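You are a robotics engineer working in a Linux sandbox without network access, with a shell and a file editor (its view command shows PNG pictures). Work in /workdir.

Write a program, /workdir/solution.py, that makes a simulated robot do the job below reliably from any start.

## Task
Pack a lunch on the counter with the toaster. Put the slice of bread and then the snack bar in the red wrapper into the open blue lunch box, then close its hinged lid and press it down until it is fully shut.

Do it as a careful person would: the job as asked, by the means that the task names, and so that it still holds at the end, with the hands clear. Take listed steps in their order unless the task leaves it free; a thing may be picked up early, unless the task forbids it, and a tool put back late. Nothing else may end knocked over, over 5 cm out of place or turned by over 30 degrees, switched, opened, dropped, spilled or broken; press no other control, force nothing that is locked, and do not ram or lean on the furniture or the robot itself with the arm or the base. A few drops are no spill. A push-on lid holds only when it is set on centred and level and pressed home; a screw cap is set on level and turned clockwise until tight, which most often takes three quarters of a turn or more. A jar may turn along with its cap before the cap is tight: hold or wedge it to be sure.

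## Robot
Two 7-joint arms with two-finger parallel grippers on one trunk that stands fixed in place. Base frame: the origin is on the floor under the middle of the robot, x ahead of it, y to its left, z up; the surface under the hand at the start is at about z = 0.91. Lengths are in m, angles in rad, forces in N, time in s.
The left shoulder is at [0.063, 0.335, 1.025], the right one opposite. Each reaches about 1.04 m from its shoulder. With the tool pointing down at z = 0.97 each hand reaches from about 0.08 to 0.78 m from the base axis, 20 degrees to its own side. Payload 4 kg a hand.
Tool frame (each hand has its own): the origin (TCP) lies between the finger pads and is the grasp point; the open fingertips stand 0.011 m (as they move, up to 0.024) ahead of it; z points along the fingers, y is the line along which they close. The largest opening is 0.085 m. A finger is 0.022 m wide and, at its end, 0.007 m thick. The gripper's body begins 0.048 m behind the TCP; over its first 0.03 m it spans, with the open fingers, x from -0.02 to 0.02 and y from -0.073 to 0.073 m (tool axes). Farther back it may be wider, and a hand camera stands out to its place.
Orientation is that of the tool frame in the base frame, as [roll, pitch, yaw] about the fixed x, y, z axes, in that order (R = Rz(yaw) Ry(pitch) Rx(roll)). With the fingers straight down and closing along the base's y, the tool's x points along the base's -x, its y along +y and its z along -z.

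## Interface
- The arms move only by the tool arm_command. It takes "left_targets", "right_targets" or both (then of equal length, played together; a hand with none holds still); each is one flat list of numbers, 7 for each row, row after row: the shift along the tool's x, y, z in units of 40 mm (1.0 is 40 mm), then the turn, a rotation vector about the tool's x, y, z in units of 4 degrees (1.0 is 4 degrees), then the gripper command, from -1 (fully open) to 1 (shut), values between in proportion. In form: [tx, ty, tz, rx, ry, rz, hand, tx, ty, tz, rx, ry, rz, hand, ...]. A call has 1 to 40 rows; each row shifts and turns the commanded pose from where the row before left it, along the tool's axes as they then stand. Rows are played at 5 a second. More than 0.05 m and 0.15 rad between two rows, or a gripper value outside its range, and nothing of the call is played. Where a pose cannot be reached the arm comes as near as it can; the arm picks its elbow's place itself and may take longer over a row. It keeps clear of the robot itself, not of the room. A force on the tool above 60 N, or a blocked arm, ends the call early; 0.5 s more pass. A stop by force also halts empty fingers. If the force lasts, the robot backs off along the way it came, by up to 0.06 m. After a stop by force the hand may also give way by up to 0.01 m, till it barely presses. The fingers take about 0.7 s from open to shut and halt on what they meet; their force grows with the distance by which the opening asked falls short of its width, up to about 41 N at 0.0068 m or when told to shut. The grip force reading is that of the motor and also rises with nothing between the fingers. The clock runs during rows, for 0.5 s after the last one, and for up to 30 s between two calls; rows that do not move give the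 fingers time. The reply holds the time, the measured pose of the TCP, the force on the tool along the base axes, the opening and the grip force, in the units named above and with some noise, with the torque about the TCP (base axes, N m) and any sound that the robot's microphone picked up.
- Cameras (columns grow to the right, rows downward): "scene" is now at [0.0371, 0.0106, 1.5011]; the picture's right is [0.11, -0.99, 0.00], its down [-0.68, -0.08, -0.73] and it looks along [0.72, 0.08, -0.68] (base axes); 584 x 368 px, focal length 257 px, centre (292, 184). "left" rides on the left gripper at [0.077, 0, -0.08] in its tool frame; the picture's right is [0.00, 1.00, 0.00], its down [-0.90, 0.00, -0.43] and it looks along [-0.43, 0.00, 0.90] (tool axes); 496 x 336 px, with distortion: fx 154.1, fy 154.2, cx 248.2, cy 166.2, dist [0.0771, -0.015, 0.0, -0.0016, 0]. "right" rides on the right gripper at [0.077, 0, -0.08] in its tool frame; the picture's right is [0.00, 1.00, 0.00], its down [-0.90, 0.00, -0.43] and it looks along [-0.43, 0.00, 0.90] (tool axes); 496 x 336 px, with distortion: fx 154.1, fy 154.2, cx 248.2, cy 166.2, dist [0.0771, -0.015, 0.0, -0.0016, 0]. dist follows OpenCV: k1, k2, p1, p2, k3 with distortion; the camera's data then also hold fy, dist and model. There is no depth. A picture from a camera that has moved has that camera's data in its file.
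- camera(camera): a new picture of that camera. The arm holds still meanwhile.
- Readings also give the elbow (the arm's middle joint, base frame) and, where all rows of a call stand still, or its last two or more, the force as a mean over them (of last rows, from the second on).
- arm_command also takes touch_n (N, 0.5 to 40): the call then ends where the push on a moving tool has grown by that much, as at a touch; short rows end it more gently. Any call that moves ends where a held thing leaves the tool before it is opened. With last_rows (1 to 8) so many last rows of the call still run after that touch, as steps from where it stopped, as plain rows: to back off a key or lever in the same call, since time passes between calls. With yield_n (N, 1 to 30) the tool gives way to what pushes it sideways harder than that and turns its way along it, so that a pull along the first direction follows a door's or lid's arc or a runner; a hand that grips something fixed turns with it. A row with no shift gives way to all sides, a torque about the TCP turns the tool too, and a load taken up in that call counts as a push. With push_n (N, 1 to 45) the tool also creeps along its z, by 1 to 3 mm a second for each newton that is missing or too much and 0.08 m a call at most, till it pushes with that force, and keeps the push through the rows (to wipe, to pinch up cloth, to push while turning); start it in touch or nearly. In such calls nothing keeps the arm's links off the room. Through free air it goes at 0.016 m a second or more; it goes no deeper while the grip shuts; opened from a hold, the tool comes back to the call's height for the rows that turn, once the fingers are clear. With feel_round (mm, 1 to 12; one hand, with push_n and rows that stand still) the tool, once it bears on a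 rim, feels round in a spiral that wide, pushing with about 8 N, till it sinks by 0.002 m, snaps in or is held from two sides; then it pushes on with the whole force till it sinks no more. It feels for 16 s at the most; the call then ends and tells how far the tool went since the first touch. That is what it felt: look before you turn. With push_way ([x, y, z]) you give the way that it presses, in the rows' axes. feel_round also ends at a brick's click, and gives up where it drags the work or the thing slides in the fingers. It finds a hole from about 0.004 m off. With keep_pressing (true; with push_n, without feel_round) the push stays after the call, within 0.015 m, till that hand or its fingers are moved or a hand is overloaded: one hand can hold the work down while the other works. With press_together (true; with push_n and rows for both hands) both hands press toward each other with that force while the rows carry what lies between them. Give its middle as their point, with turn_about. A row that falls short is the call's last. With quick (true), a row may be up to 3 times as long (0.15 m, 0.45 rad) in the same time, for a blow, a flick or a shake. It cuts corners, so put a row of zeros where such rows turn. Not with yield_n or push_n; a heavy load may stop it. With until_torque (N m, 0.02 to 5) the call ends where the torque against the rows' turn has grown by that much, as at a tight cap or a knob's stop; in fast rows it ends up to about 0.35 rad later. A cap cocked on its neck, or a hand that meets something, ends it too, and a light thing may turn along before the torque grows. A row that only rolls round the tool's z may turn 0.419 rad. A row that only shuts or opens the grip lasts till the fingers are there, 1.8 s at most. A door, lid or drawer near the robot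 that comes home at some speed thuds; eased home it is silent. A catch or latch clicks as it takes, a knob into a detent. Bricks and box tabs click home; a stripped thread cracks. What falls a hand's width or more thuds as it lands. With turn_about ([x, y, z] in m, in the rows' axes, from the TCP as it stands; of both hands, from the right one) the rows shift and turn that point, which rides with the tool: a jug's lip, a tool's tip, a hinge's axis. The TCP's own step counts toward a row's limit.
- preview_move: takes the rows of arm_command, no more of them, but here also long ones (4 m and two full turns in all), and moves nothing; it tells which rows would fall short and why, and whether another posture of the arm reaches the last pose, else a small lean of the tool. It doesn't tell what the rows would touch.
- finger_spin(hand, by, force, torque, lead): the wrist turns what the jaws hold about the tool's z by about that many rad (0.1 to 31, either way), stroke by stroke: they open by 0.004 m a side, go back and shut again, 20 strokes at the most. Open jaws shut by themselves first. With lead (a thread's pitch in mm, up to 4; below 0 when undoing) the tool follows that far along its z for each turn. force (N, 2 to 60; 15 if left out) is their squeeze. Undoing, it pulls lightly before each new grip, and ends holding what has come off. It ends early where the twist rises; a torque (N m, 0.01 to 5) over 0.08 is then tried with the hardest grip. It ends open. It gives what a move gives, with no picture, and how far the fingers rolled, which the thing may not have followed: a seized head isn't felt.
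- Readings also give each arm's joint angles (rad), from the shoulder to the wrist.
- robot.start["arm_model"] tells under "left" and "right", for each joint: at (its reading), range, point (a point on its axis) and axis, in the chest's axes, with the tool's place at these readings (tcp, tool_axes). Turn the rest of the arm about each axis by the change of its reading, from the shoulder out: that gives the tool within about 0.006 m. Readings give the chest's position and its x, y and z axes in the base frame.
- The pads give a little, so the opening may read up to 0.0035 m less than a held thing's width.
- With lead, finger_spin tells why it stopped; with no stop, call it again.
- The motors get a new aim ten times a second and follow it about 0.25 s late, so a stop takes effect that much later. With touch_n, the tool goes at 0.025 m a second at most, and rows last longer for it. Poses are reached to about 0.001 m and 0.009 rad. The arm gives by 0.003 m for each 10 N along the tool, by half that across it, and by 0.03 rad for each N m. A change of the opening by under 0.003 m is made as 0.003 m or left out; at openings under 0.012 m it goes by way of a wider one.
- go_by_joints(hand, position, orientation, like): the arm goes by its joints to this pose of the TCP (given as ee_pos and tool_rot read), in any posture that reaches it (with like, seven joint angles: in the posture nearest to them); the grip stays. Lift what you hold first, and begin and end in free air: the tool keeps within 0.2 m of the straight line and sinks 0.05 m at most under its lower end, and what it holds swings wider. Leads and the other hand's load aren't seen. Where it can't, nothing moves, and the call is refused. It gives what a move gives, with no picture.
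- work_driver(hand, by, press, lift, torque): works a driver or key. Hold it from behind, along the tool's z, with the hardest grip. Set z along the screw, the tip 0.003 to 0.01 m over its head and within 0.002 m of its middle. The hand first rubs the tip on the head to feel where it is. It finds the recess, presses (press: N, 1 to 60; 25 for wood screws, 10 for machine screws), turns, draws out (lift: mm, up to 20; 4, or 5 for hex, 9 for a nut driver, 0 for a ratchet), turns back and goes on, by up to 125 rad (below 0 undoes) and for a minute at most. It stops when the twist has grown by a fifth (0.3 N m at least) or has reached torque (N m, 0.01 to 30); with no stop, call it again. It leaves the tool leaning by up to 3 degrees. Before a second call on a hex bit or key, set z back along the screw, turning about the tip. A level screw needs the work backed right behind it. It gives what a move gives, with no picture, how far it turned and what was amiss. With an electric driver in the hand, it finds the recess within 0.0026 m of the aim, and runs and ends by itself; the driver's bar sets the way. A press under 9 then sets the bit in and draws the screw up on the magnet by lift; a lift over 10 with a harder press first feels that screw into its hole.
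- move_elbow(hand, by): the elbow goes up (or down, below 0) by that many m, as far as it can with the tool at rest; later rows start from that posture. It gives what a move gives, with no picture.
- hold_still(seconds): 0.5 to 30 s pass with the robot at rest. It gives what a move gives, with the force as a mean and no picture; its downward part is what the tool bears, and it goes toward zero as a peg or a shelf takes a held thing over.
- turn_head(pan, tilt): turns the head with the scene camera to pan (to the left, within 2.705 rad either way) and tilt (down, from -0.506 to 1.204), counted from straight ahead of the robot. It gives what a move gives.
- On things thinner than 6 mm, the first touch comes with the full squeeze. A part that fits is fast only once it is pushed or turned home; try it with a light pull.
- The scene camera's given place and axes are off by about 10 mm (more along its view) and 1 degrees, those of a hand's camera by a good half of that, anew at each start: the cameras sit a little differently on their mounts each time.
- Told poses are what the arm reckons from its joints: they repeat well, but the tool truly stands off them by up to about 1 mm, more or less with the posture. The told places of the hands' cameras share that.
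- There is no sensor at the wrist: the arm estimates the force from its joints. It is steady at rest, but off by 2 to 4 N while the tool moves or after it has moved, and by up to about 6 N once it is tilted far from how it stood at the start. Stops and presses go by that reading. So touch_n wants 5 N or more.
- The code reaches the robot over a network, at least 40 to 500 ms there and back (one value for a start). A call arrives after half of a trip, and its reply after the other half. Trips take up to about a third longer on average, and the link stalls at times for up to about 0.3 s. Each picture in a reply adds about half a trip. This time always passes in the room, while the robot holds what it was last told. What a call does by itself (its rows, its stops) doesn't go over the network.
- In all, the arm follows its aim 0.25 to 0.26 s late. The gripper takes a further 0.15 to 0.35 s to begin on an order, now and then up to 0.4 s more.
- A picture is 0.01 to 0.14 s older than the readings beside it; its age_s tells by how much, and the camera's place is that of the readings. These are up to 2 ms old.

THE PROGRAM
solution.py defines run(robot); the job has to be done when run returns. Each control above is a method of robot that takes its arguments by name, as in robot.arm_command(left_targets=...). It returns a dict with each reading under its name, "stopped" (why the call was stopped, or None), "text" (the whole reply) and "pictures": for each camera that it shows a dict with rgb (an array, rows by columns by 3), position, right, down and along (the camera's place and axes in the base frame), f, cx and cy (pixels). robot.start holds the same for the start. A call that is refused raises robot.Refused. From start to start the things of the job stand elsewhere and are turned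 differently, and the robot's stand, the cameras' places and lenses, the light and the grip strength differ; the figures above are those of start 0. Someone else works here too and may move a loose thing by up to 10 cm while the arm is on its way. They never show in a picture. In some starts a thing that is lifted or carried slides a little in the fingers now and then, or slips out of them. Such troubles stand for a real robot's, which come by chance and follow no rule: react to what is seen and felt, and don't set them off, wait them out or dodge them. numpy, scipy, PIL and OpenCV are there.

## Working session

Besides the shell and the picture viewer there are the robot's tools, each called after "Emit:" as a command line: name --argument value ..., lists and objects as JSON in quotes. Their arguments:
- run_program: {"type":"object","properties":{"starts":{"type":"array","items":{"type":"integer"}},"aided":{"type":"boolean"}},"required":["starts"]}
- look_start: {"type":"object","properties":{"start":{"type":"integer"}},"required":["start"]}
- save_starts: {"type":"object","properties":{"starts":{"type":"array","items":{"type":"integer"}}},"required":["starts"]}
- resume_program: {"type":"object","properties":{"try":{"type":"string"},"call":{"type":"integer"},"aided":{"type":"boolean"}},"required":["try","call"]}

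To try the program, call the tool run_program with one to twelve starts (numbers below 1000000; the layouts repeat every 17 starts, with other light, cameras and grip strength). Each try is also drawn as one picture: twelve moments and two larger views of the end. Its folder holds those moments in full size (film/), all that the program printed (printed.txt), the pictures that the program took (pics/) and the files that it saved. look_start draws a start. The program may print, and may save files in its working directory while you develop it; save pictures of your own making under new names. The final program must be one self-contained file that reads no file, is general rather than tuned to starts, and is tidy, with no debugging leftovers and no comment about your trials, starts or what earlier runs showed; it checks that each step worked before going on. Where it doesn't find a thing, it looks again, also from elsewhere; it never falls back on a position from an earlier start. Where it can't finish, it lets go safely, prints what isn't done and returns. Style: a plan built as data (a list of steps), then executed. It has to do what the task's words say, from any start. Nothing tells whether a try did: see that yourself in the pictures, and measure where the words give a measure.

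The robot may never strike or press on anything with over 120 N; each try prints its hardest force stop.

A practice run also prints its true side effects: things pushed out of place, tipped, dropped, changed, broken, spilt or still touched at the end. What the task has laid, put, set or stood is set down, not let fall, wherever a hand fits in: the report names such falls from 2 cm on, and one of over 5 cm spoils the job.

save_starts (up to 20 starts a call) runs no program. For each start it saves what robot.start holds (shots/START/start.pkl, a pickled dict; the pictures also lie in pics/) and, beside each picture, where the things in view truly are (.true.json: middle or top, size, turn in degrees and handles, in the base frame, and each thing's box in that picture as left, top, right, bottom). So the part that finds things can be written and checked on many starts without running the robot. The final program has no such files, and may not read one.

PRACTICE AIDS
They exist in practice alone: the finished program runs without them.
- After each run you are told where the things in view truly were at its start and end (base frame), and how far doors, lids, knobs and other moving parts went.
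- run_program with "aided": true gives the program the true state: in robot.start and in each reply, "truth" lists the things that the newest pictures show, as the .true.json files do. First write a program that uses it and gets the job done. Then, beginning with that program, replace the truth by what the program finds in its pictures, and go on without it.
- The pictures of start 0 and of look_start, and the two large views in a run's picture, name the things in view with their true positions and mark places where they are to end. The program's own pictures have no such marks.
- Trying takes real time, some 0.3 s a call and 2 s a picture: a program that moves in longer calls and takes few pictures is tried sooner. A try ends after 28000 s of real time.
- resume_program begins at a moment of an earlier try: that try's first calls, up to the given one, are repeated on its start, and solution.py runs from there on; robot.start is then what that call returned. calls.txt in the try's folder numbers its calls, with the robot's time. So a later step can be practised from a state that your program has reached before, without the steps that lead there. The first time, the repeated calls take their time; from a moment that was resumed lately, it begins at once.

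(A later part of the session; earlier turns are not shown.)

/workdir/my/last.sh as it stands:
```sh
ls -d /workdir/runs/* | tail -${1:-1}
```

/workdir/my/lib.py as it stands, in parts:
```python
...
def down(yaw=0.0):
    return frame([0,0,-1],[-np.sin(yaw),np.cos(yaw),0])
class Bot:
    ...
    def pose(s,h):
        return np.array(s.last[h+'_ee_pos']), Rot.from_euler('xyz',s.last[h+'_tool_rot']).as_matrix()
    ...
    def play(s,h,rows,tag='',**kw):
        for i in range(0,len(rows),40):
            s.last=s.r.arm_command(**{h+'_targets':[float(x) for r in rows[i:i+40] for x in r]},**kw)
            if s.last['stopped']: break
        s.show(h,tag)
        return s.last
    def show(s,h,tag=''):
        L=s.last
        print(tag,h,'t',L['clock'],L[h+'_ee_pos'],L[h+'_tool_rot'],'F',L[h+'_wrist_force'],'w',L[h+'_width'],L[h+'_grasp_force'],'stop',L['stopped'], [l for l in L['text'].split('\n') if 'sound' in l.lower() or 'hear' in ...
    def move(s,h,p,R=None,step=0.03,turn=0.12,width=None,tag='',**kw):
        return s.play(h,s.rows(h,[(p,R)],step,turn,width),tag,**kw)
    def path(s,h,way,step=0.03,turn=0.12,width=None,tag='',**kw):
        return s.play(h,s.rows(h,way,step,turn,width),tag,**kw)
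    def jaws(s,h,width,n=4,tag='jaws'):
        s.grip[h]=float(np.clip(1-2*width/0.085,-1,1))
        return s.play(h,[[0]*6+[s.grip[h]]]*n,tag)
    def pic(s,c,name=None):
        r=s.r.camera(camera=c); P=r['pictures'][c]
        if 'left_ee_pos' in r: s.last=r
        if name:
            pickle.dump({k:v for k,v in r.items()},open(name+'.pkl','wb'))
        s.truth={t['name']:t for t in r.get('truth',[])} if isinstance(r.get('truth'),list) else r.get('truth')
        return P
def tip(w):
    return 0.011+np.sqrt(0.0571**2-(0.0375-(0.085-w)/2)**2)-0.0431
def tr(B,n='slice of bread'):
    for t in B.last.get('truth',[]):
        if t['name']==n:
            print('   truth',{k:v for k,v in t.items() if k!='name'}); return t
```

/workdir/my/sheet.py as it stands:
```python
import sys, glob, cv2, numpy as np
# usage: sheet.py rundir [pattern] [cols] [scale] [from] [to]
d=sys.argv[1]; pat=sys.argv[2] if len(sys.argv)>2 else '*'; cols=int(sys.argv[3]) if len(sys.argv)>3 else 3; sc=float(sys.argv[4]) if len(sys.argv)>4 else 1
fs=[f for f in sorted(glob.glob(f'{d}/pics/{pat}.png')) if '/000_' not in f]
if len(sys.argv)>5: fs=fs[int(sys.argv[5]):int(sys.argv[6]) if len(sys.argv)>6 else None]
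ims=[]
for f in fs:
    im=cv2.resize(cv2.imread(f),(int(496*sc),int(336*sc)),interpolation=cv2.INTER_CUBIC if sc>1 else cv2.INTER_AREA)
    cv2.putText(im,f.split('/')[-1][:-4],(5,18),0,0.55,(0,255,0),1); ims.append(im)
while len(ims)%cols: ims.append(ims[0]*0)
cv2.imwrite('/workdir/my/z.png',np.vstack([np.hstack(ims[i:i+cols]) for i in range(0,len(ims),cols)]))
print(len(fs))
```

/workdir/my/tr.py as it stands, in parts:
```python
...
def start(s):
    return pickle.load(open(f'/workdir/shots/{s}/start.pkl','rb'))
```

View /workdir/my/z.png

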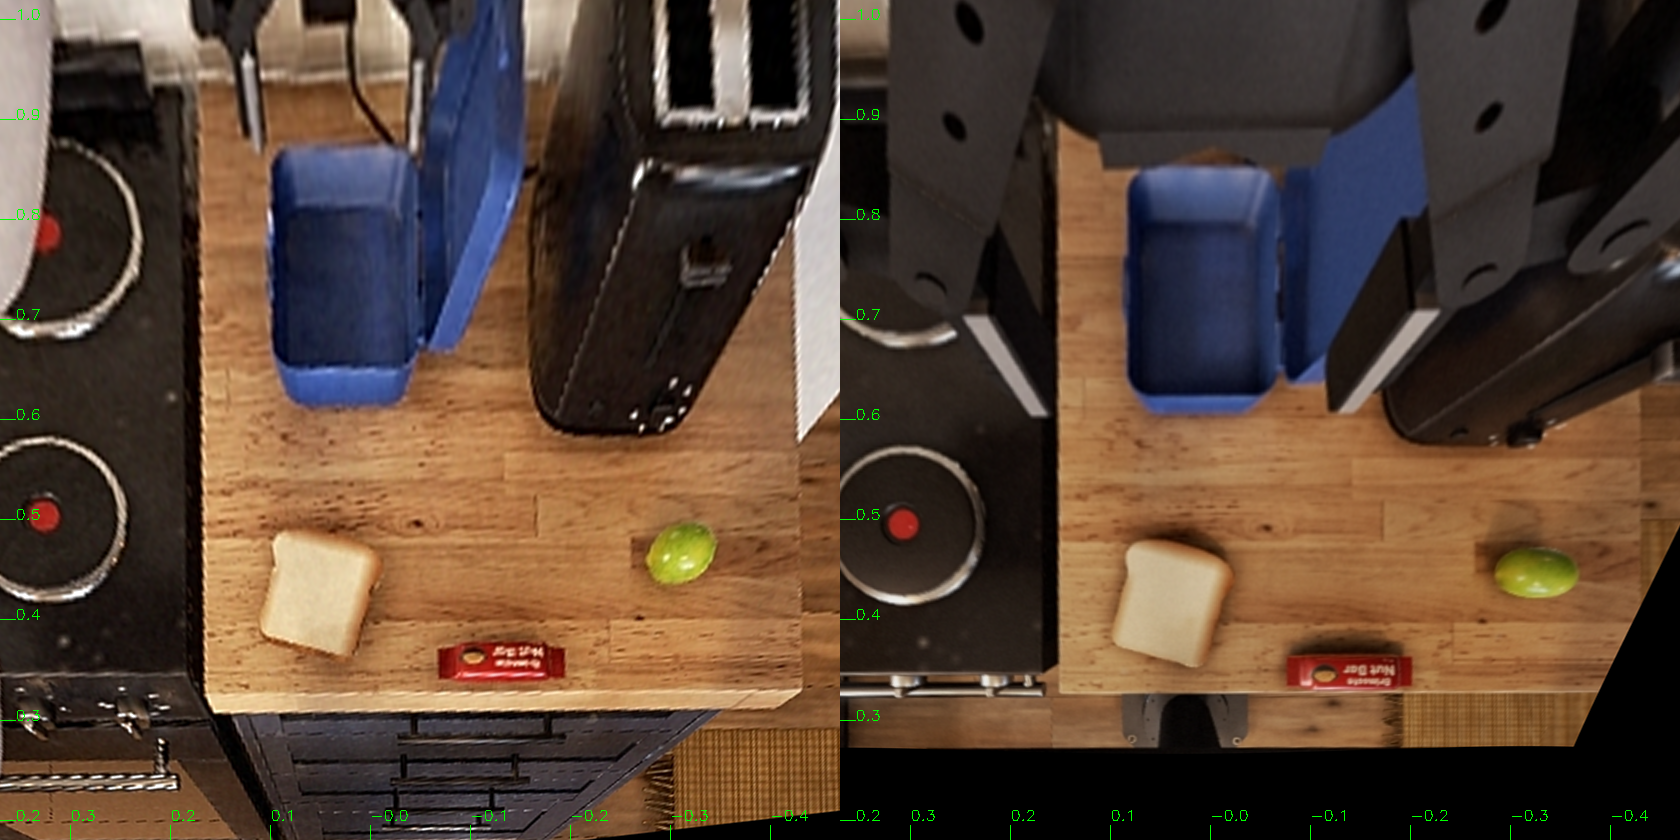

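```bash
cd /workdir; cat > my/e6.py <<'E'
def run(robot):
    B=Bot(robot)
    T={t['name']:t for t in robot.start['truth']}
    b=np.array(T['slice of bread']['centre'])
    B.move('right',[0.35,-0.3,1.2])
    W=0.045
    B.move('left',[b[0],b[1],0.96],down(),width=W)
    for k,depth in enumerate((0.0015,0.003,0.0045)):
        z=0.923+tip(W)-depth
        B.move('left',[b[0],b[1],z+0.005],down(),step=0.005)
        B.move('left',[b[0],b[1],z],down(),step=0.002)
        B.move('left',[b[0]+0.03*(-1)**k,b[1],z],down(),step=0.004)
        B.pic('left')
        B.move('left',[b[0]+0.03*(-1)**k,b[1],0.97],down(),step=0.005)
        B.pic('left'); b=np.array(tr(B)['centre'])
E
cat my/lib.py my/e6.py > solution.py
```

```text
(no output)
```

Emit:
run_program --starts '[0]' --aided true

```text
start 0: the program ran to its end; ended at 28 s after 20 calls; force stops 0; side effects: none; picture: runs/008_start0/film.png
truly, at the start (base frame, m): slice of bread middle [0.422, 0.044, 0.917]; lunch box middle [0.712, 0.015, 0.931], turned 180.0 degrees; snack bar middle [0.352, -0.134, 0.921], turned 90.0 degrees; lunch box lid middle [0.711, -0.097, 1.02], turned to 105.0 degrees (shut 0.0, open 105.0); lime middle [0.45, -0.305, 0.933], turned -90.0 degrees; range oven dial middle [0.332, 0.25, 0.857], turned to 0.0 degrees (shut 0.0, open 260.0); toaster browning dial middle [0.571, -0.28, 0.948], turned to 100.0 degrees (shut 0.0, open 250.0); toaster lever middle [0.681, -0.25, 1.036], slid to -0.0 (shut 0.0, open 0.076); range front right knob middle [0.332, 0.354, 0.857], turned to 180.0 degrees (shut 180.0, open 0.0); toaster middle [0.712, -0.25, 1.005], turned -90.0 degrees
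truly, at the end (base frame, m): slice of bread middle [0.448, 0.044, 0.917]; lunch box middle [0.712, 0.015, 0.931], turned 180.0 degrees; snack bar middle [0.352, -0.134, 0.921], turned 90.0 degrees; lunch box lid middle [0.711, -0.097, 1.02], turned to 105.0 degrees (shut 0.0, open 105.0); range oven dial middle [0.332, 0.25, 0.857], turned to 0.0 degrees (shut 0.0, open 260.0); lime middle [0.45, -0.305, 0.933], turned -90.0 degrees; toaster cancel button middle [0.575, -0.22, 0.948], slid to -0.0 (shut 0.0, open 0.002); top stove counter drawer middle [0.574, -0.14, 0.778], slid to 0.0 (shut 0.0, open 0.475); toaster browning dial middle [0.571, -0.28, 0.948], turned to 100.0 degrees (shut 0.0, open 250.0); range front right knob middle [0.332, 0.354, 0.857], turned to 180.0 degrees (shut 180.0, open 0.0); toaster lever middle [0.681, -0.25, 1.036], slid to -0.0 (shut 0.0, open 0.076); toaster middle [0.712, -0.25, 1.005], turned -90.0 degrees; second stove counter drawer middle [0.574, -0.14, 0.635], slid to 0.0 (shut 0.0, open 0.475); range back right knob middle [0.332, 0.457, 0.857], turned to 180.0 degrees (shut 180.0, open 0.0); toaster cord middle [0.876, -0.082, 0.937]
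truly, parts that move: lunch box lid turns from 0 (shut) to 105 (open) degrees: 105 at the start, 105 to 105 on the way, 105 at the end; range oven dial turns from 0 (shut) to 260 (open) degrees: 0 at the start, 0 to 0 on the way, 0 at the end; toaster browning dial turns from 0 (shut) to 250 (open) degrees: 100 at the start, 100 to 100 on the way, 100 at the end; toaster lever slides from 0 (shut) to 76 (open) mm: -0 at the start, -0 to -0 on the way, -0 at the end; range front right knob turns from 180 (shut) to 0 (open) degrees: 180 at the start, 180 to 180 on the way, 180 at the end; top stove counter drawer slides from 0 (shut) to 475 (open) mm: 0 at the start, 0 to 0 on the way, 0 at the end; second stove counter drawer slides from 0 (shut) to 475 (open) mm: 0 at the start, 0 to 0 on the way, 0 at the end; range back right knob turns from 180 (shut) to 0 (open) degrees: 180 at the start, 180 to 180 on the way, 180 at the end
 right t 2.0 [0.3496, -0.2999, 1.2004] [3.14, 0.0, 3.14] F [-1.3, 0.3, -0.1] w 0.0853 0.0 stop None []
 left t 4.7 [0.4216, 0.0444, 0.9595] [3.14, 0.0, 3.14] F [-1.0, -0.8, 1.2] w 0.0452 0.0 stop None []
 left t 6.0 [0.4221, 0.0443, 0.9488] [3.141, 0.0, 3.142] F [0.2, -1.8, 2.1] w 0.0452 0.0 stop None []
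 left t 7.2 [0.4222, 0.0441, 0.9438] [3.141, 0.0, 3.142] F [0.2, -1.2, 3.2] w 0.0452 0.0 stop None []
 left t 9.5 [0.4517, 0.0439, 0.9438] [3.141, 0.0, 3.142] F [-0.8, -1.0, 0.1] w 0.0452 0.0 stop None []
 left t 11.7 [0.4523, 0.0442, 0.97] [3.141, 0.0, 3.14] F [0.0, -1.7, -3.4] w 0.0452 0.0 stop None []
   truth {'centre': [0.448, 0.044, 0.917], 'corners': [[0.507, 0.078, 0.917], [0.407, 0.099, 0.912], [0.387, 0.012, 0.913], [0.48, -0.016, 0.913]], 'top_z': 0.923}
 left t 13.7 [0.4475, 0.0439, 0.9473] [3.141, 0.0, 3.14] F [2.5, -2.3, 2.0] w 0.0452 0.0 stop None []
 left t 15.0 [0.4483, 0.0437, 0.9427] [3.141, 0.0, 3.142] F [1.5, -2.6, 4.7] w 0.0452 0.1 stop None []
 left t 17.3 [0.4175, 0.0432, 0.9422] [3.141, 0.002, 3.14] F [2.8, -2.1, 2.4] w 0.0452 0.1 stop None []
 left t 19.5 [0.4188, 0.0446, 0.9691] [-3.136, 0.0, -3.136] F [0.9, -0.8, -0.9] w 0.0452 0.1 stop None []
   truth {'centre': [0.419, 0.043, 0.917], 'corners': [[0.478, 0.077, 0.917], [0.378, 0.098, 0.912], [0.359, 0.011, 0.92], [0.451, -0.017, 0.913]], 'top_z': 0.923}
 left t 21.5 [0.4187, 0.0427, 0.9457] [-3.136, 0.0, -3.136] F [-0.8, -1.1, 0.7] w 0.0452 0.1 stop None []
 left t 22.8 [0.4189, 0.0431, 0.9418] [3.138, -0.002, 3.138] F [-0.5, -0.6, 2.4] w 0.0452 0.4 stop None []
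 left t 25.1 [0.4495, 0.0428, 0.9408] [3.138, -0.003, 3.138] F [-0.3, -0.8, 2.9] w 0.0452 0.5 stop None []
 left t 27.3 [0.4483, 0.0429, 0.9696] [-3.138, 0.0, -3.14] F [0.0, -0.1, -1.9] w 0.0452 0.0 stop None []
   truth {'centre': [0.448, 0.044, 0.917], 'corners': [[0.507, 0.078, 0.917], [0.406, 0.099, 0.921], [0.387, 0.012, 0.92], [0.48, -0.016, 0.913]], 'top_z': 0.923}
```

```bash
cd /workdir; python3 my/sheet.py $(sh my/last.sh) '*' 3 1
```

```text
6
```

View /workdir/my/z.png

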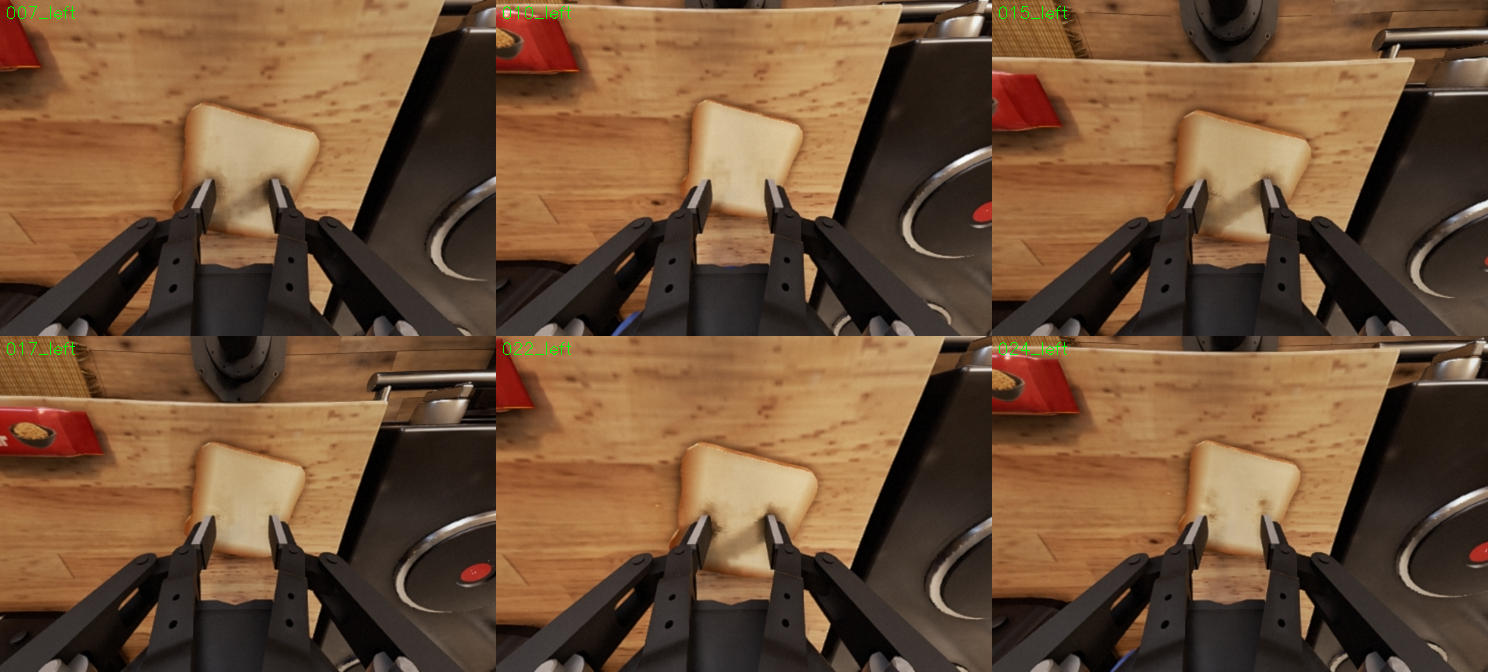

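```bash
cd /workdir; cat >> my/lib.py <<'E'
def tilted(az,pitch,side):
    a,p=np.radians([az,pitch]); z=np.array([np.cos(a)*np.cos(p),np.sin(a)*np.cos(p),-np.sin(p)])
    x=side*np.array([-np.sin(a),np.cos(a),0]); return np.column_stack([x,np.cross(z,x),z])
def from_tip(t,R,w):
    n=R[:,1]*np.sign(R[2,1])
    return np.array(t)+n*w/2-R[:,2]*tip(w)
def glide(B,h,f,n,tag='',**kw):
    rows=[]; p,R=B.pose(h)
    for i in range(1,n+1):
        q,Q,w=f(i/n)
        B.grip[h]=float(np.clip(1-2*w/0.085,-1,1))
        rows.append([*(R.T@(q-p)/0.04),*(Rot.from_matrix(R.T@Q).as_rotvec()/np.radians(4)),B.grip[h]]); p,R=q,Q
    return B.play(h,rows,tag,**kw)
E
cat > my/e7.py <<'E'
def run(robot):
    B=Bot(robot); h='left'
    T={t['name']:t for t in robot.start['truth']}
    b=np.array(T['slice of bread']['centre']); c=np.array(T['lunch box']['centre'])
    xe=0.325; oh=0.034; L=0.108
    B.move('right',[0.33,-0.2,1.1])
    W=0.045; z=0.923+tip(W)-0.0025
    B.move(h,[b[0],b[1],z+0.008],down(np.radians(-15)),width=W)
    B.move(h,[b[0],b[1],z],step=0.003)
    g=np.array([xe-oh+0.055,0.05,z])
    B.move(h,g,down(),step=0.006,turn=0.03)
    B.move(h,g+[0,0,0.06],step=0.01); B.pic(h,'edge'); tr(B); B.pic('right')
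    R=tilted(0,45,1); w=0.065; s=0.026
    B0=np.array([xe-oh,0.05,0.91]); n=R[:,1]*np.sign(R[2,1])
    t0=B0+R[:,2]*s
    B.move(h,from_tip(t0-R[:,2]*0.07-n*0.008,R,w)+[0,0,0.04],R,width=w)
    print(B.last['left_joint angles'])
    B.path(h,[(from_tip(t0-R[:,2]*0.05-n*0.008,R,w),R),(from_tip(t0-n*0.008,R,w),R)],step=0.01)
    print(B.last['left_joint angles'])
    B.pic(h); B.pic('right'); tr(B)
    th=np.radians(35)
    arc=lambda a: t0+L*np.array([1-np.cos(a),0,np.sin(a)])
    glide(B,h,lambda u:(from_tip(arc(th*u),R,w),R,w),12,'lift')
    B.pic(h); B.pic('right'); tr(B)
    G=0.010
    glide(B,h,lambda u:(from_tip(arc(th),R,w+(G-w)*u),R,w+(G-w)*u),8,'close')
    B.jaws(h,G,3)
    B.pic(h); B.pic('right'); tr(B)
    B.move(h,B.pose(h)[0]+[0.03,0,0.05],step=0.01)
    B.pic(h); B.pic('right'); tr(B)
    # place
    floor=0.913
    far=c+[0.085,0,0]; far[2]=floor
    R=tilted(0,55,1)
    def tipat(a,R): return far+L*np.array([-np.cos(a),0,np.sin(a)])+R[:,2]*s
    a0=np.radians(62)
    B.move(h,from_tip(tipat(a0,R),R,G)+[0,0,0.06],R,step=0.02)
    B.pic(h); B.pic('scene'); tr(B)
    B.move(h,from_tip(tipat(a0,R),R,G),R,step=0.008)
    B.pic(h); tr(B)
    a1=np.radians(45)
    glide(B,h,lambda u:(from_tip(tipat(a0+(a1-a0)*u,R),R,G),R,G),5,'lay')
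    B.pic(h); tr(B)
    w=0.045
    glide(B,h,lambda u:(from_tip(tipat(a1,R),R,G+(w-G)*u),R,G+(w-G)*u),6,'open')
    B.pic(h); tr(B)
    R2=tilted(0,65,1); a2=np.radians(17)
    glide(B,h,lambda u:(from_tip(tipat(a1+(a2-a1)*u,tilted(0,55+10*u,1)),tilted(0,55+10*u,1),w),tilted(0,55+10*u,1),w),10,'lower')
    B.pic(h); tr(B)
    B.move(h,B.pose(h)[0]+[-0.024,0,0],step=0.004)
    B.pic(h); tr(B)
    B.move(h,B.pose(h)[0]-R2[:,2]*0.08,step=0.015)
    B.pic(h); tr(B); tr(B,'lunch box')
E
cat my/lib.py my/e7.py > solution.py
```

```text
(no output)
```

Emit:
run_program --starts '[0]' --aided true

```text
start 0: the program crashed; ended at 35 s after 27 calls; force stops 0; side effects: bread is still touched; picture: runs/009_start0/film.png
truly, at the start (base frame, m): slice of bread middle [0.422, 0.044, 0.917]; lunch box middle [0.712, 0.015, 0.931], turned 180.0 degrees; snack bar middle [0.352, -0.134, 0.921], turned 90.0 degrees; lunch box lid middle [0.711, -0.097, 1.02], turned to 105.0 degrees (shut 0.0, open 105.0); lime middle [0.45, -0.305, 0.933], turned -90.0 degrees; range oven dial middle [0.332, 0.25, 0.857], turned to 0.0 degrees (shut 0.0, open 260.0); toaster browning dial middle [0.571, -0.28, 0.948], turned to 100.0 degrees (shut 0.0, open 250.0); toaster lever middle [0.681, -0.25, 1.036], slid to -0.0 (shut 0.0, open 0.076); range front right knob middle [0.332, 0.354, 0.857], turned to 180.0 degrees (shut 180.0, open 0.0); toaster middle [0.712, -0.25, 1.005], turned -90.0 degrees
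truly, at the end (base frame, m): slice of bread middle [0.577, 0.034, 0.984]; lunch box middle [0.712, 0.015, 0.931], turned 180.0 degrees; snack bar middle [0.352, -0.134, 0.921], turned 90.0 degrees; lunch box lid middle [0.711, -0.097, 1.02], turned to 105.0 degrees (shut 0.0, open 105.0); lime middle [0.45, -0.305, 0.933], turned -90.0 degrees; toaster cancel button middle [0.575, -0.22, 0.948], slid to -0.0 (shut 0.0, open 0.002); toaster browning dial middle [0.571, -0.28, 0.948], turned to 100.0 degrees (shut 0.0, open 250.0); toaster lever middle [0.681, -0.25, 1.036], slid to -0.0 (shut 0.0, open 0.076); top stove counter drawer middle [0.574, -0.14, 0.778], slid to 0.0 (shut 0.0, open 0.475); toaster middle [0.712, -0.25, 1.005], turned -90.0 degrees; toaster cord middle [0.876, -0.082, 0.937]; range oven dial middle [0.332, 0.25, 0.857], turned to 0.0 degrees (shut 0.0, open 260.0); toaster plug middle [0.935, 0.0, 1.08], turned -90.0 degrees; range front right knob middle [0.332, 0.354, 0.857], turned to 180.0 degrees (shut 180.0, open 0.0); second stove counter drawer middle [0.574, -0.14, 0.635], slid to 0.0 (shut 0.0, open 0.475)
truly, parts that move: lunch box lid turns from 0 (shut) to 105 (open) degrees: 105 at the start, 105 to 105 on the way, 105 at the end; range oven dial turns from 0 (shut) to 260 (open) degrees: 0 at the start, 0 to 0 on the way, 0 at the end; toaster browning dial turns from 0 (shut) to 250 (open) degrees: 100 at the start, 100 to 100 on the way, 100 at the end; toaster lever slides from 0 (shut) to 76 (open) mm: -0 at the start, -0 to -0 on the way, -0 at the end; range front right knob turns from 180 (shut) to 0 (open) degrees: 180 at the start, 180 to 180 on the way, 180 at the end; top stove counter drawer slides from 0 (shut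) to 475 (open) mm: 0 at the start, 0 to 0 on the way, 0 at the end; second stove counter drawer slides from 0 (shut) to 475 (open) mm: 0 at the start, 0 to 0 on the way, 0 at the end; range back right knob turns from 180 (shut) to 0 (open) degrees: 180 at the start, 180 to 180 on the way, 180 at the end
.913]], 'top_z': 0.923}
lift left t 22.3 [0.339, 0.0494, 0.9895] [2.351, 0.002, 1.57] F [-2.1, -0.9, -0.6] w 0.0653 0.0 stop None []
   truth {'centre': [0.36, 0.051, 0.933], 'corners': [[0.4, 0.0, 0.92], [0.403, 0.098, 0.916], [0.319, 0.096, 0.956], [0.32, 0.006, 0.963]], 'top_z': 0.975}
close left t 25.2 [0.3146, 0.0507, 0.9746] [2.356, -0.003, 1.569] F [1.9, -1.7, 2.2] w 0.0065 3.9 stop None []
jaws left t 26.5 [0.3149, 0.0507, 0.975] [2.356, -0.002, 1.571] F [1.9, -1.7, 2.1] w 0.006 2.7 stop None []
   truth {'centre': [0.361, 0.052, 0.931], 'corners': [[0.4, 0.0, 0.92], [0.405, 0.098, 0.917], [0.319, 0.097, 0.952], [0.317, 0.008, 0.957]], 'top_z': 0.97}
 left t 28.9 [0.3447, 0.0508, 1.0257] [2.356, -0.002, 1.571] F [-2.6, -2.9, -1.9] w 0.006 1.7 stop None []
   truth {'centre': [0.373, 0.052, 0.965], 'corners': [[0.391, 0.106, 0.931], [0.349, 0.098, 1.005], [0.346, 0.008, 1.004], [0.388, -0.003, 0.931]], 'top_z': 1.021}
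 left t 33.1 [0.5569, 0.0331, 1.0483] [2.442, 0.002, 1.574] F [-0.4, -3.7, 1.6] w 0.006 2.1 stop None []
   truth {'centre': [0.575, 0.034, 0.984], 'corners': [[0.584, 0.089, 0.946], [0.562, 0.081, 1.028], [0.558, -0.01, 1.028], [0.58, -0.02, 0.946]], 'top_z': 1.042}
 left t 34.5 [0.5585, 0.0329, 1.0481] [2.442, 0.0, 1.574] F [-1.4, -3.3, 0.0] w 0.006 2.1 stop None []
   truth {'centre': [0.577, 0.034, 0.984], 'corners': [[0.587, 0.089, 0.946], [0.563, 0.08, 1.028], [0.56, -0.01, 1.027], [0.584, -0.02, 0.946]], 'top_z': 1.042}
Traceback (most recent call last):
  File "solution.py", line 110, in run
    glide(B,h,lambda u:(from_tip(tipat(a0+(a1-a0)*u,R),R,G),R,G),5,'lay')
    ~~~~~^^^^^^^^^^^^^^^^^^^^^^^^^^^^^^^^^^^^^^^^^^^^^^^^^^^^^^^^^^^^^^^^
  File "solution.py", line 68, in glide
    return B.play(h,rows,tag,**kw)
           ~~~~~~^^^^^^^^^^^^^^^^^
  File "solution.py", line 29, in play
    s.last=s.r.arm_command(**{h+'_targets':[float(x) for r in rows[i:i+40] for x in r]},**kw)
           ~~~~~~~~~~~~~~~^^^^^^^^^^^^^^^^^^^^^^^^^^^^^^^^^^^^^^^^^^^^^^^^^^^^^^^^^^^^^^^^^^^
Refused: row 1 steps farther than a row can; nothing moved
```

```bash
cd /workdir; head -20 $(sh my/last.sh)/printed.txt | cut -c1-220; python3 my/sheet.py $(sh my/last.sh) '*' 4 0.85 0 12
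```

```text
 right t 1.6 [0.3298, -0.2006, 1.0998] [3.14, -0.002, 3.14] F [-0.5, -0.5, 0.0] w 0.0853 0.0 stop None []
 left t 4.4 [0.4227, 0.044, 0.9501] [-3.141, 0.0, 2.883] F [-0.6, 0.1, 0.1] w 0.0452 0.0 stop None []
 left t 5.7 [0.4219, 0.0437, 0.9438] [-3.14, 0.0, 2.883] F [-0.7, -1.3, 2.2] w 0.0452 0.1 stop None []
 left t 9.2 [0.3455, 0.0503, 0.9423] [3.138, 0.003, 3.138] F [1.3, -1.6, 1.2] w 0.0452 0.1 stop None []
 left t 11.2 [0.3457, 0.0503, 1.002] [3.138, 0.003, 3.14] F [1.5, -2.1, -1.7] w 0.0452 0.0 stop None []
   truth {'centre': [0.346, 0.051, 0.915], 'corners': [[0.391, 0.0, 0.913], [0.396, 0.098, 0.917], [0.293, 0.095, 0.914], [0.294, 0.006, 0.914]], 'top_z': 0.923}
 left t 15.5 [0.2648, 0.0501, 1.0114] [2.36, 0.002, 1.571] F [0.1, -1.2, 2.1] w 0.0653 0.0 stop None []
[1.164, 0.143, -0.499, 2.183, 0.956, 1.161, 2.494]
 left t 18.6 [0.3146, 0.0503, 0.9217] [2.36, 0.002, 1.573] F [-1.9, -2.1, 1.3] w 0.0653 0.1 stop None []
[1.15, 0.368, -0.36, 2.323, 1.29, 0.958, 2.169]
   truth {'centre': [0.346, 0.051, 0.915], 'corners': [[0.391, 0.0, 0.913], [0.396, 0.098, 0.917], [0.293, 0.095, 0.914], [0.294, 0.006, 0.913]], 'top_z': 0.923}
lift left t 22.3 [0.339, 0.0494, 0.9895] [2.351, 0.002, 1.57] F [-2.1, -0.9, -0.6] w 0.0653 0.0 stop None []
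   truth {'centre': [0.36, 0.051, 0.933], 'corners': [[0.4, 0.0, 0.92], [0.403, 0.098, 0.916], [0.319, 0.096, 0.956], [0.32, 0.006, 0.963]], 'top_z': 0.975}
close left t 25.2 [0.3146, 0.0507, 0.9746] [2.356, -0.003, 1.569] F [1.9, -1.7, 2.2] w 0.0065 3.9 stop None []
jaws left t 26.5 [0.3149, 0.0507, 0.975] [2.356, -0.002, 1.571] F [1.9, -1.7, 2.1] w 0.006 2.7 stop None []
   truth {'centre': [0.361, 0.052, 0.931], 'corners': [[0.4, 0.0, 0.92], [0.405, 0.098, 0.917], [0.319, 0.097, 0.952], [0.317, 0.008, 0.957]], 'top_z': 0.97}
 left t 28.9 [0.3447, 0.0508, 1.0257] [2.356, -0.002, 1.571] F [-2.6, -2.9, -1.9] w 0.006 1.7 stop None []
   truth {'centre': [0.373, 0.052, 0.965], 'corners': [[0.391, 0.106, 0.931], [0.349, 0.098, 1.005], [0.346, 0.008, 1.004], [0.388, -0.003, 0.931]], 'top_z': 1.021}
 left t 33.1 [0.5569, 0.0331, 1.0483] [2.442, 0.002, 1.574] F [-0.4, -3.7, 1.6] w 0.006 2.1 stop None []
   truth {'centre': [0.575, 0.034, 0.984], 'corners': [[0.584, 0.089, 0.946], [0.562, 0.081, 1.028], [0.558, -0.01, 1.028], [0.58, -0.02, 0.946]], 'top_z': 1.042}
12
```

View /workdir/my/z.png

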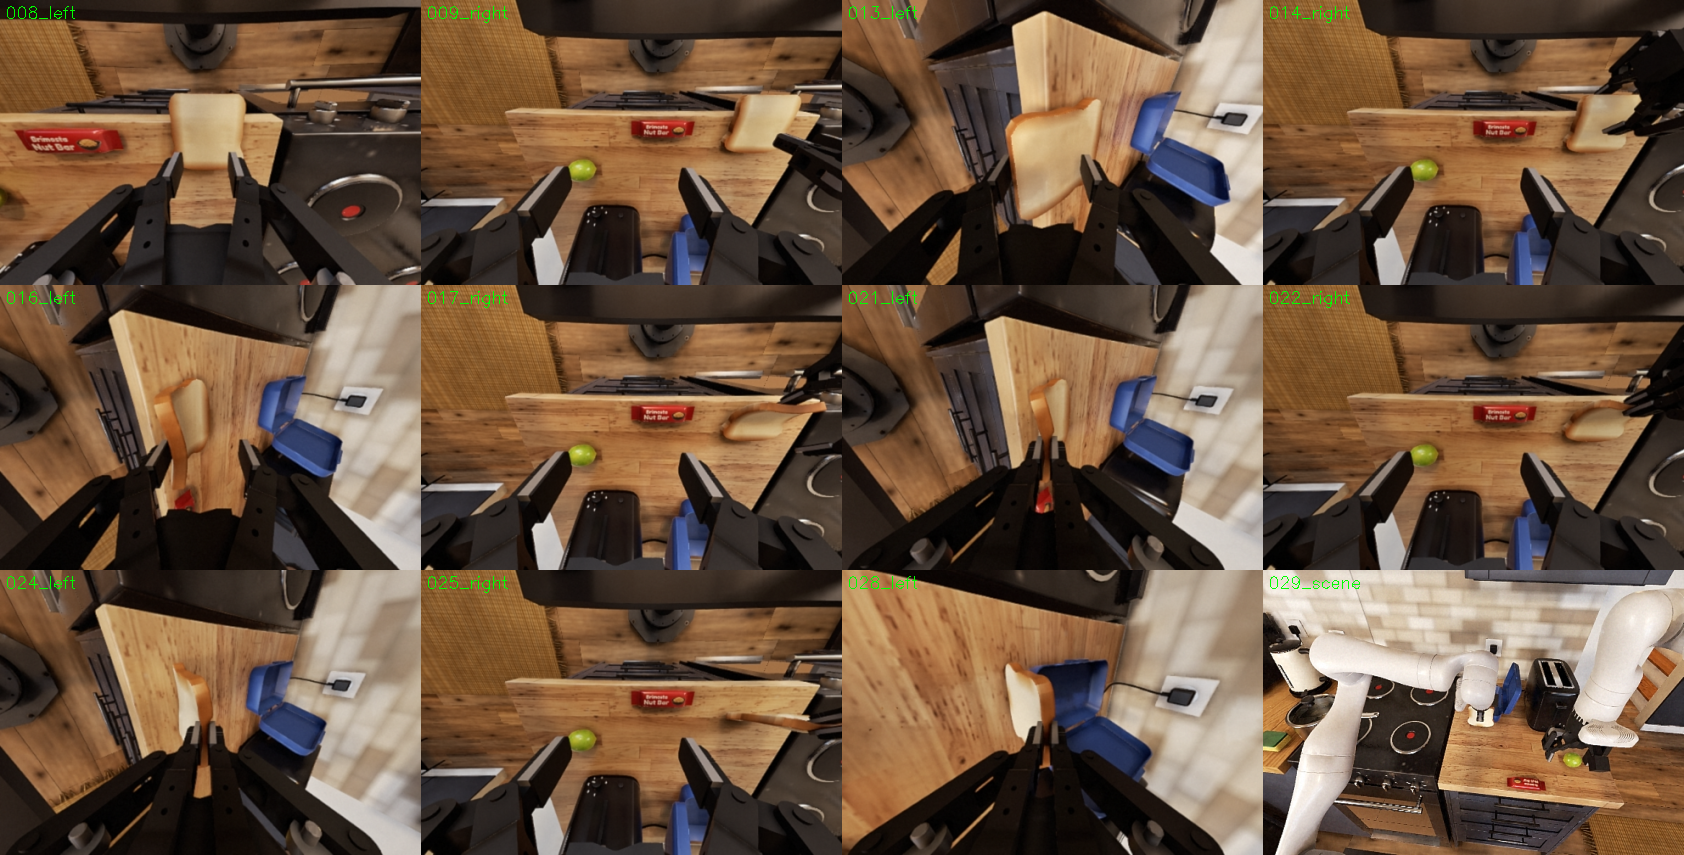

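```bash
cd /workdir; cat $(sh my/last.sh)/calls.txt | tr '\n' ';'; cat > my/e8.py <<'E'
def run(robot):
    B=Bot(robot); h='left'; B.grip[h]=1-2*0.010/0.085
    print(robot.start['left_joint angles'])
    R=tilted(0,55,1)
    rows=B.rows(h,[([0.745,0.015,1.07],R)],step=0.02)
    print(robot.preview_move(left_targets=[float(x) for r in rows for x in r])['text'])
    for i in range(0,len(rows),5):
        B.play(h,rows[i:i+5]); print(B.last['left_joint angles'],B.last['left_elbow'])
    print(B.last['text'])
E
cat my/lib.py my/e8.py > solution.py
```

```text
1 1.6 s arm_command;2 4.4 s arm_command;3 5.7 s arm_command;4 9.2 s arm_command;5 11.2 s arm_command;6 11.4 s camera;7 11.8 s camera;8 15.5 s arm_command;9 18.6 s arm_command;10 18.8 s camera;11 19.1 s camera;12 22.3 s arm_command;13 22.5 s camera;14 22.8 s camera;15 25.2 s arm_command;16 26.5 s arm_command;17 26.7 s camera;18 26.9 s camera;19 28.9 s arm_command;20 29.1 s camera;21 29.4 s camera;22 33.1 s arm_command;23 33.2 s camera;24 33.5 s camera;25 34.5 s arm_command;26 34.7 s camera;
```

Emit:
resume_program --try "runs/009_start0" --call 20 --aided true

```text
start 0: the program ran to its end; ended at 36 s after 6 calls; force stops 0; side effects: bread is still touched; picture: runs/010_start0/film.png
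truly, at the start (base frame, m): slice of bread middle [0.422, 0.044, 0.917]; lunch box middle [0.712, 0.015, 0.931], turned 180.0 degrees; snack bar middle [0.352, -0.134, 0.921], turned 90.0 degrees; lunch box lid middle [0.711, -0.097, 1.02], turned to 105.0 degrees (shut 0.0, open 105.0); lime middle [0.45, -0.305, 0.933], turned -90.0 degrees; range oven dial middle [0.332, 0.25, 0.857], turned to 0.0 degrees (shut 0.0, open 260.0); toaster browning dial middle [0.571, -0.28, 0.948], turned to 100.0 degrees (shut 0.0, open 250.0); toaster lever middle [0.681, -0.25, 1.036], slid to -0.0 (shut 0.0, open 0.076); range front right knob middle [0.332, 0.354, 0.857], turned to 180.0 degrees (shut 180.0, open 0.0); toaster middle [0.712, -0.25, 1.005], turned -90.0 degrees
truly, at the end (base frame, m): slice of bread middle [0.576, 0.033, 0.985]; lunch box middle [0.712, 0.015, 0.931], turned 180.0 degrees; snack bar middle [0.352, -0.134, 0.921], turned 90.0 degrees; lunch box lid middle [0.711, -0.097, 1.02], turned to 105.0 degrees (shut 0.0, open 105.0); lime middle [0.45, -0.305, 0.933], turned -90.0 degrees; toaster cancel button middle [0.575, -0.22, 0.948], slid to -0.0 (shut 0.0, open 0.002); toaster browning dial middle [0.571, -0.28, 0.948], turned to 100.0 degrees (shut 0.0, open 250.0); toaster lever middle [0.681, -0.25, 1.036], slid to -0.0 (shut 0.0, open 0.076); top stove counter drawer middle [0.574, -0.14, 0.778], slid to 0.0 (shut 0.0, open 0.475); toaster middle [0.712, -0.25, 1.005], turned -90.0 degrees; toaster cord middle [0.876, -0.082, 0.937]; range oven dial middle [0.332, 0.25, 0.857], turned to 0.0 degrees (shut 0.0, open 260.0); toaster plug middle [0.935, 0.0, 1.08], turned -90.0 degrees; range front right knob middle [0.332, 0.354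, 0.857], turned to 180.0 degrees (shut 180.0, open 0.0); second stove counter drawer middle [0.574, -0.14, 0.635], slid to 0.0 (shut 0.0, open 0.475)
truly, parts that move: lunch box lid turns from 0 (shut) to 105 (open) degrees: 105 at the start, 105 to 105 on the way, 105 at the end; range oven dial turns from 0 (shut) to 260 (open) degrees: 0 at the start, 0 to 0 on the way, 0 at the end; toaster browning dial turns from 0 (shut) to 250 (open) degrees: 100 at the start, 100 to 100 on the way, 100 at the end; toaster lever slides from 0 (shut) to 76 (open) mm: -0 at the start, -0 to -0 on the way, -0 at the end; range front right knob turns from 180 (shut) to 0 (open) degrees: 180 at the start, 180 to 180 on the way, 180 at the end; top stove counter drawer slides from 0 (shut) to 475 (open) mm: 0 at the start, 0 to 0 on the way, 0 at the end; second stove counter drawer slides from 0 (shut) to 475 (open) mm: 0 at the start, 0 to 0 on the way, 0 at the end; range back right knob turns from 180 (shut) to 0 (open) degrees: 180 at the start, 180 to 180 on the way, 180 at the end
[0.995, 0.122, -0.374, 2.14, 1.03, 1.004, 2.709]
left hand would fall short: row 12, 13, 14, 15, 16, 17, 18, 19, 20, 21 (row 12: joint 7 at its end (1 is at the shoulder); short by 0.019 m and 0.017 rad; another posture of the arm reaches the last pose)
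 left t 31.1 [0.4397, 0.0414, 1.0357] [2.397, -0.005, 1.569] F [0.3, -0.3, 0.4] w 0.006 2.6 stop None []
[0.799, 0.194, -0.278, 1.977, 1.005, 0.85, 3.005] [0.119, 0.277, 1.4379]
 left t 33.1 [0.5354, 0.0326, 1.0463] [2.44, -0.003, 1.569] F [-0.9, -2.5, 1.0] w 0.006 2.0 stop None []
[0.047, 0.595, -1.22, 1.714, 1.33, 1.227, 3.061] [0.291, 0.3289, 1.377]
 left t 34.5 [0.5539, 0.0309, 1.0488] [2.443, -0.005, 1.569] F [-1.1, -1.3, -0.3] w 0.006 2.3 stop None []
[-0.003, 0.897, -1.595, 1.66, 1.592, 1.599, 3.061] [0.3851, 0.343, 1.2921]
 left t 35.4 [0.5546, 0.0307, 1.0489] [2.443, -0.005, 1.569] F [-0.3, -0.8, -0.6] w 0.006 1.6 stop None []
[0.0, 0.927, -1.63, 1.658, 1.62, 1.637, 3.063] [0.393, 0.3421, 1.2821]
 left t 36.3 [0.5559, 0.0321, 1.0486] [2.443, 0.002, 1.578] F [-0.6, 0.1, 0.4] w 0.006 2.2 stop None []
[-0.007, 0.89, -1.585, 1.658, 1.588, 1.585, 3.054] [0.3832, 0.3439, 1.2949]
clock: 36.3
left_ee_pos: [0.5559, 0.0321, 1.0486]
left_tool_rot: [2.443, 0.002, 1.578]
left_wrist_force: [-0.6, 0.1, 0.4]
left_ft_torque: [0.05, -0.13, 0.02]
left_width: 0.006
left_grasp_force: 2.2
left_joint angles: [-0.007, 0.89, -1.585, 1.658, 1.588, 1.585, 3.054]
left_elbow: [0.3832, 0.3439, 1.2949]
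left hand out of reach, approached as far as the arm can: row 1 (row 1: joint 7 at its end (1 is at the shoulder); short by 0.018 m and 0.017 rad)
right_ee_pos: [0.3301, -0.2004, 1.1006]
right_tool_rot: [3.141, 0.0, 3.141]
right_wrist_force: [0.0, -0.7, -0.6]
right_ft_torque: [-0.08, 0.05, 0.06]
right_width: 0.0853
right_grasp_force: 0.1
right_joint angles: [0.478, -0.031, 0.033, 1.714, 0.0, 1.459, 2.697]
right_elbow: [0.051, -0.3411, 1.4451]
left joints allow a turn about the tool's z of: [0.0, -6.109]
chest position: [0.0, -0.0, 1.0248]
chest axes: [[1.0, 0.0, 0.0], [0.0, 1.0, 0.0], [0.0, 0.0, 1.0]]
head pan, tilt: [0.113, 0.754]
```

```bash
cd /workdir; cat >> my/lib.py <<'E'
def gbj(B,h,p,R,like=None):
    kw={} if like is None else {'like':[float(x) for x in like]}
    B.last=B.r.go_by_joints(hand=h,position=[float(x) for x in p],orientation=[float(x) for x in Rot.from_matrix(R).as_euler('xyz')],**kw)
    B.show(h,'gbj'); print('   q',B.last[h+'_joint angles'],'like',None if like is None else np.round(like,2))
E
python3 - <<'E'
s=open('/workdir/my/e7.py').read()
s=s.replace("""    B.move(h,from_tip(t0-R[:,2]*0.07-n*0.008,R,w)+[0,0,0.04],R,width=w)
""","""    B.move(h,g+[-0.03,0,0.16],step=0.03,width=w)
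    gbj(B,h,from_tip(t0-R[:,2]*0.07-n*0.008,R,w)+[0,0,0.1],R,[1.164, 0.143, -0.499, 2.183, 0.956-np.pi, -1.161, 2.494-np.pi])
""")
s=s.replace("""    glide(B,h,lambda u:(from_tip(arc(th),R,w+(G-w)*u),R,w+(G-w)*u),8,'close')
    B.jaws(h,G,3)
""","""    glide(B,h,lambda u:(from_tip(arc(th),R,w+(0.018-w)*u),R,w+(0.018-w)*u),8,'close')
    glide(B,h,lambda u:(from_tip(arc(th),R,G),R,G),4,'close')
""").replace("B.pic('right'); ","").replace("; B.pic('right')","")
s=s.replace("a0=np.radians(62)","a0=np.radians(70)").replace("c+[0.085,0,0]","c+[0.08,0,0]")
s=s.replace("    B.pic(h); B.pic('scene'); tr(B)\n","    B.pic(h); tr(B); print(B.last['left_joint angles'])\n")
open('/workdir/my/e7.py','w').write(s)
E
cat my/lib.py my/e7.py > solution.py
```

```text
(no output)
```

Emit:
run_program --starts '[0]' --aided true

```text
start 0: the program ran to its end; ended at 58 s after 31 calls; force stops 0; side effects: none; picture: runs/011_start0/film.png
truly, at the start (base frame, m): slice of bread middle [0.422, 0.044, 0.917]; lunch box middle [0.712, 0.015, 0.931], turned 180.0 degrees; snack bar middle [0.352, -0.134, 0.921], turned 90.0 degrees; lunch box lid middle [0.711, -0.097, 1.02], turned to 105.0 degrees (shut 0.0, open 105.0); lime middle [0.45, -0.305, 0.933], turned -90.0 degrees; range oven dial middle [0.332, 0.25, 0.857], turned to 0.0 degrees (shut 0.0, open 260.0); toaster browning dial middle [0.571, -0.28, 0.948], turned to 100.0 degrees (shut 0.0, open 250.0); toaster lever middle [0.681, -0.25, 1.036], slid to -0.0 (shut 0.0, open 0.076); range front right knob middle [0.332, 0.354, 0.857], turned to 180.0 degrees (shut 180.0, open 0.0); toaster middle [0.712, -0.25, 1.005], turned -90.0 degrees
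truly, at the end (base frame, m): slice of bread middle [0.752, 0.015, 0.921]; lunch box middle [0.712, 0.015, 0.932], turned 180.0 degrees; snack bar middle [0.352, -0.134, 0.921], turned 90.0 degrees; lunch box lid middle [0.711, -0.097, 1.02], turned to 105.0 degrees (shut 0.0, open 105.0); lime middle [0.45, -0.305, 0.933], turned -90.0 degrees; toaster cancel button middle [0.575, -0.22, 0.948], slid to -0.0 (shut 0.0, open 0.002); toaster cord middle [0.876, -0.082, 0.937]; toaster lever middle [0.681, -0.25, 1.036], slid to -0.0 (shut 0.0, open 0.076); toaster middle [0.712, -0.25, 1.005], turned -90.0 degrees; toaster plug middle [0.935, 0.0, 1.08], turned -90.0 degrees; toaster browning dial middle [0.571, -0.28, 0.948], turned to 100.0 degrees (shut 0.0, open 250.0); top stove counter drawer middle [0.574, -0.14, 0.778], slid to 0.0 (shut 0.0, open 0.475); second stove counter drawer middle [0.574, -0.14, 0.635], slid to 0.0 (shut 0.0, open 0.475); range oven dial middle [0.332, 0.25, 0.857], turned to 0.0 degrees (shut 0.0, open 260.0)
truly, parts that move: lunch box lid turns from 0 (shut) to 105 (open) degrees: 105 at the start, 105 to 105 on the way, 105 at the end; range oven dial turns from 0 (shut) to 260 (open) degrees: 0 at the start, 0 to 0 on the way, 0 at the end; toaster browning dial turns from 0 (shut) to 250 (open) degrees: 100 at the start, 100 to 100 on the way, 100 at the end; toaster lever slides from 0 (shut) to 76 (open) mm: -0 at the start, -0 to -0 on the way, -0 at the end; range front right knob turns from 180 (shut) to 0 (open) degrees: 180 at the start, 180 to 180 on the way, 180 at the end; top stove counter drawer slides from 0 (shut) to 475 (open) mm: 0 at the start, 0 to 0 on the way, 0 at the end; second stove counter drawer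 slides from 0 (shut) to 475 (open) mm: 0 at the start, 0 to 0 on the way, 0 at the end; range back right knob turns from 180 (shut) to 0 (open) degrees: 180 at the start, 180 to 180 on the way, 180 at the end
ntre': [0.361, 0.05, 0.931], 'corners': [[0.4, -0.001, 0.92], [0.405, 0.097, 0.917], [0.319, 0.095, 0.952], [0.318, 0.006, 0.957]], 'top_z': 0.97}
 left t 37.7 [0.3444, 0.0506, 1.0258] [2.356, 0.004, 1.574] F [-0.7, -0.7, -1.0] w 0.0105 0.9 stop None []
   truth {'centre': [0.374, 0.05, 0.965], 'corners': [[0.39, -0.004, 0.931], [0.391, 0.105, 0.931], [0.348, 0.095, 1.004], [0.348, 0.005, 1.005]], 'top_z': 1.02}
 left t 42.9 [0.7595, 0.0144, 1.0757] [2.527, -0.002, 1.571] F [-1.3, -0.6, -0.7] w 0.0105 0.9 stop None []
   truth {'centre': [0.766, 0.015, 1.008], 'corners': [[0.774, -0.032, 1.054], [0.772, 0.064, 1.04], [0.752, 0.07, 0.973], [0.753, -0.038, 0.971]], 'top_z': 1.067}
[0.41, 0.806, -0.384, 0.773, -2.457, -1.131, 0.808]
 left t 45.4 [0.7605, 0.0161, 1.017] [2.534, 0.0, 1.571] F [-0.7, -3.7, 0.7] w 0.0105 0.7 stop None []
   truth {'centre': [0.788, 0.015, 0.961], 'corners': [[0.804, -0.035, 0.957], [0.804, 0.064, 0.955], [0.768, 0.06, 1.001], [0.766, -0.028, 1.002]], 'top_z': 1.01}
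lay left t 47.4 [0.7198, 0.0143, 0.9923] [2.531, 0.002, 1.571] F [0.2, -4.7, 1.1] w 0.0105 0.7 stop None []
   truth {'centre': [0.766, 0.014, 0.954], 'corners': [[0.793, -0.041, 0.935], [0.793, 0.068, 0.934], [0.725, 0.058, 0.976], [0.724, -0.029, 0.976]], 'top_z': 0.986}
open left t 49.6 [0.7365, 0.0159, 0.999] [2.534, 0.002, 1.57] F [-1.8, -3.8, 0.7] w 0.0447 0.1 stop None []
   truth {'centre': [0.77, 0.015, 0.955], 'corners': [[0.794, -0.04, 0.936], [0.795, 0.069, 0.932], [0.731, 0.061, 0.974], [0.73, -0.028, 0.976]], 'top_z': 0.986}
lower left t 52.6 [0.7105, 0.0144, 0.9507] [2.702, -0.003, 1.573] F [-1.3, -0.3, 1.1] w 0.0447 0.1 stop None []
   truth {'centre': [0.753, 0.015, 0.922], 'corners': [[0.797, -0.035, 0.924], [0.796, 0.067, 0.924], [0.699, 0.059, 0.921], [0.701, -0.029, 0.924]], 'top_z': 0.937}
 left t 54.9 [0.6865, 0.0145, 0.9503] [2.702, -0.003, 1.571] F [3.1, -1.7, 1.2] w 0.0447 0.1 stop None []
   truth {'centre': [0.752, 0.015, 0.921], 'corners': [[0.797, -0.035, 0.917], [0.801, 0.062, 0.921], [0.699, 0.059, 0.925], [0.701, -0.03, 0.924]], 'top_z': 0.927}
 left t 57.1 [0.6526, 0.0146, 1.0226] [2.703, -0.003, 1.573] F [-0.9, -1.4, 0.9] w 0.0447 0.0 stop None []
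   truth {'centre': [0.752, 0.015, 0.921], 'corners': [[0.797, -0.035, 0.917], [0.801, 0.062, 0.921], [0.699, 0.059, 0.925], [0.701, -0.03, 0.924]], 'top_z': 0.927}
   truth {'centre': [0.712, 0.015, 0.932], 'size': [0.21, 0.138, 0.043], 'yaw': 180.0, 'tilt': 0, 'foot_top_z': [0.91, 0.953]}
```

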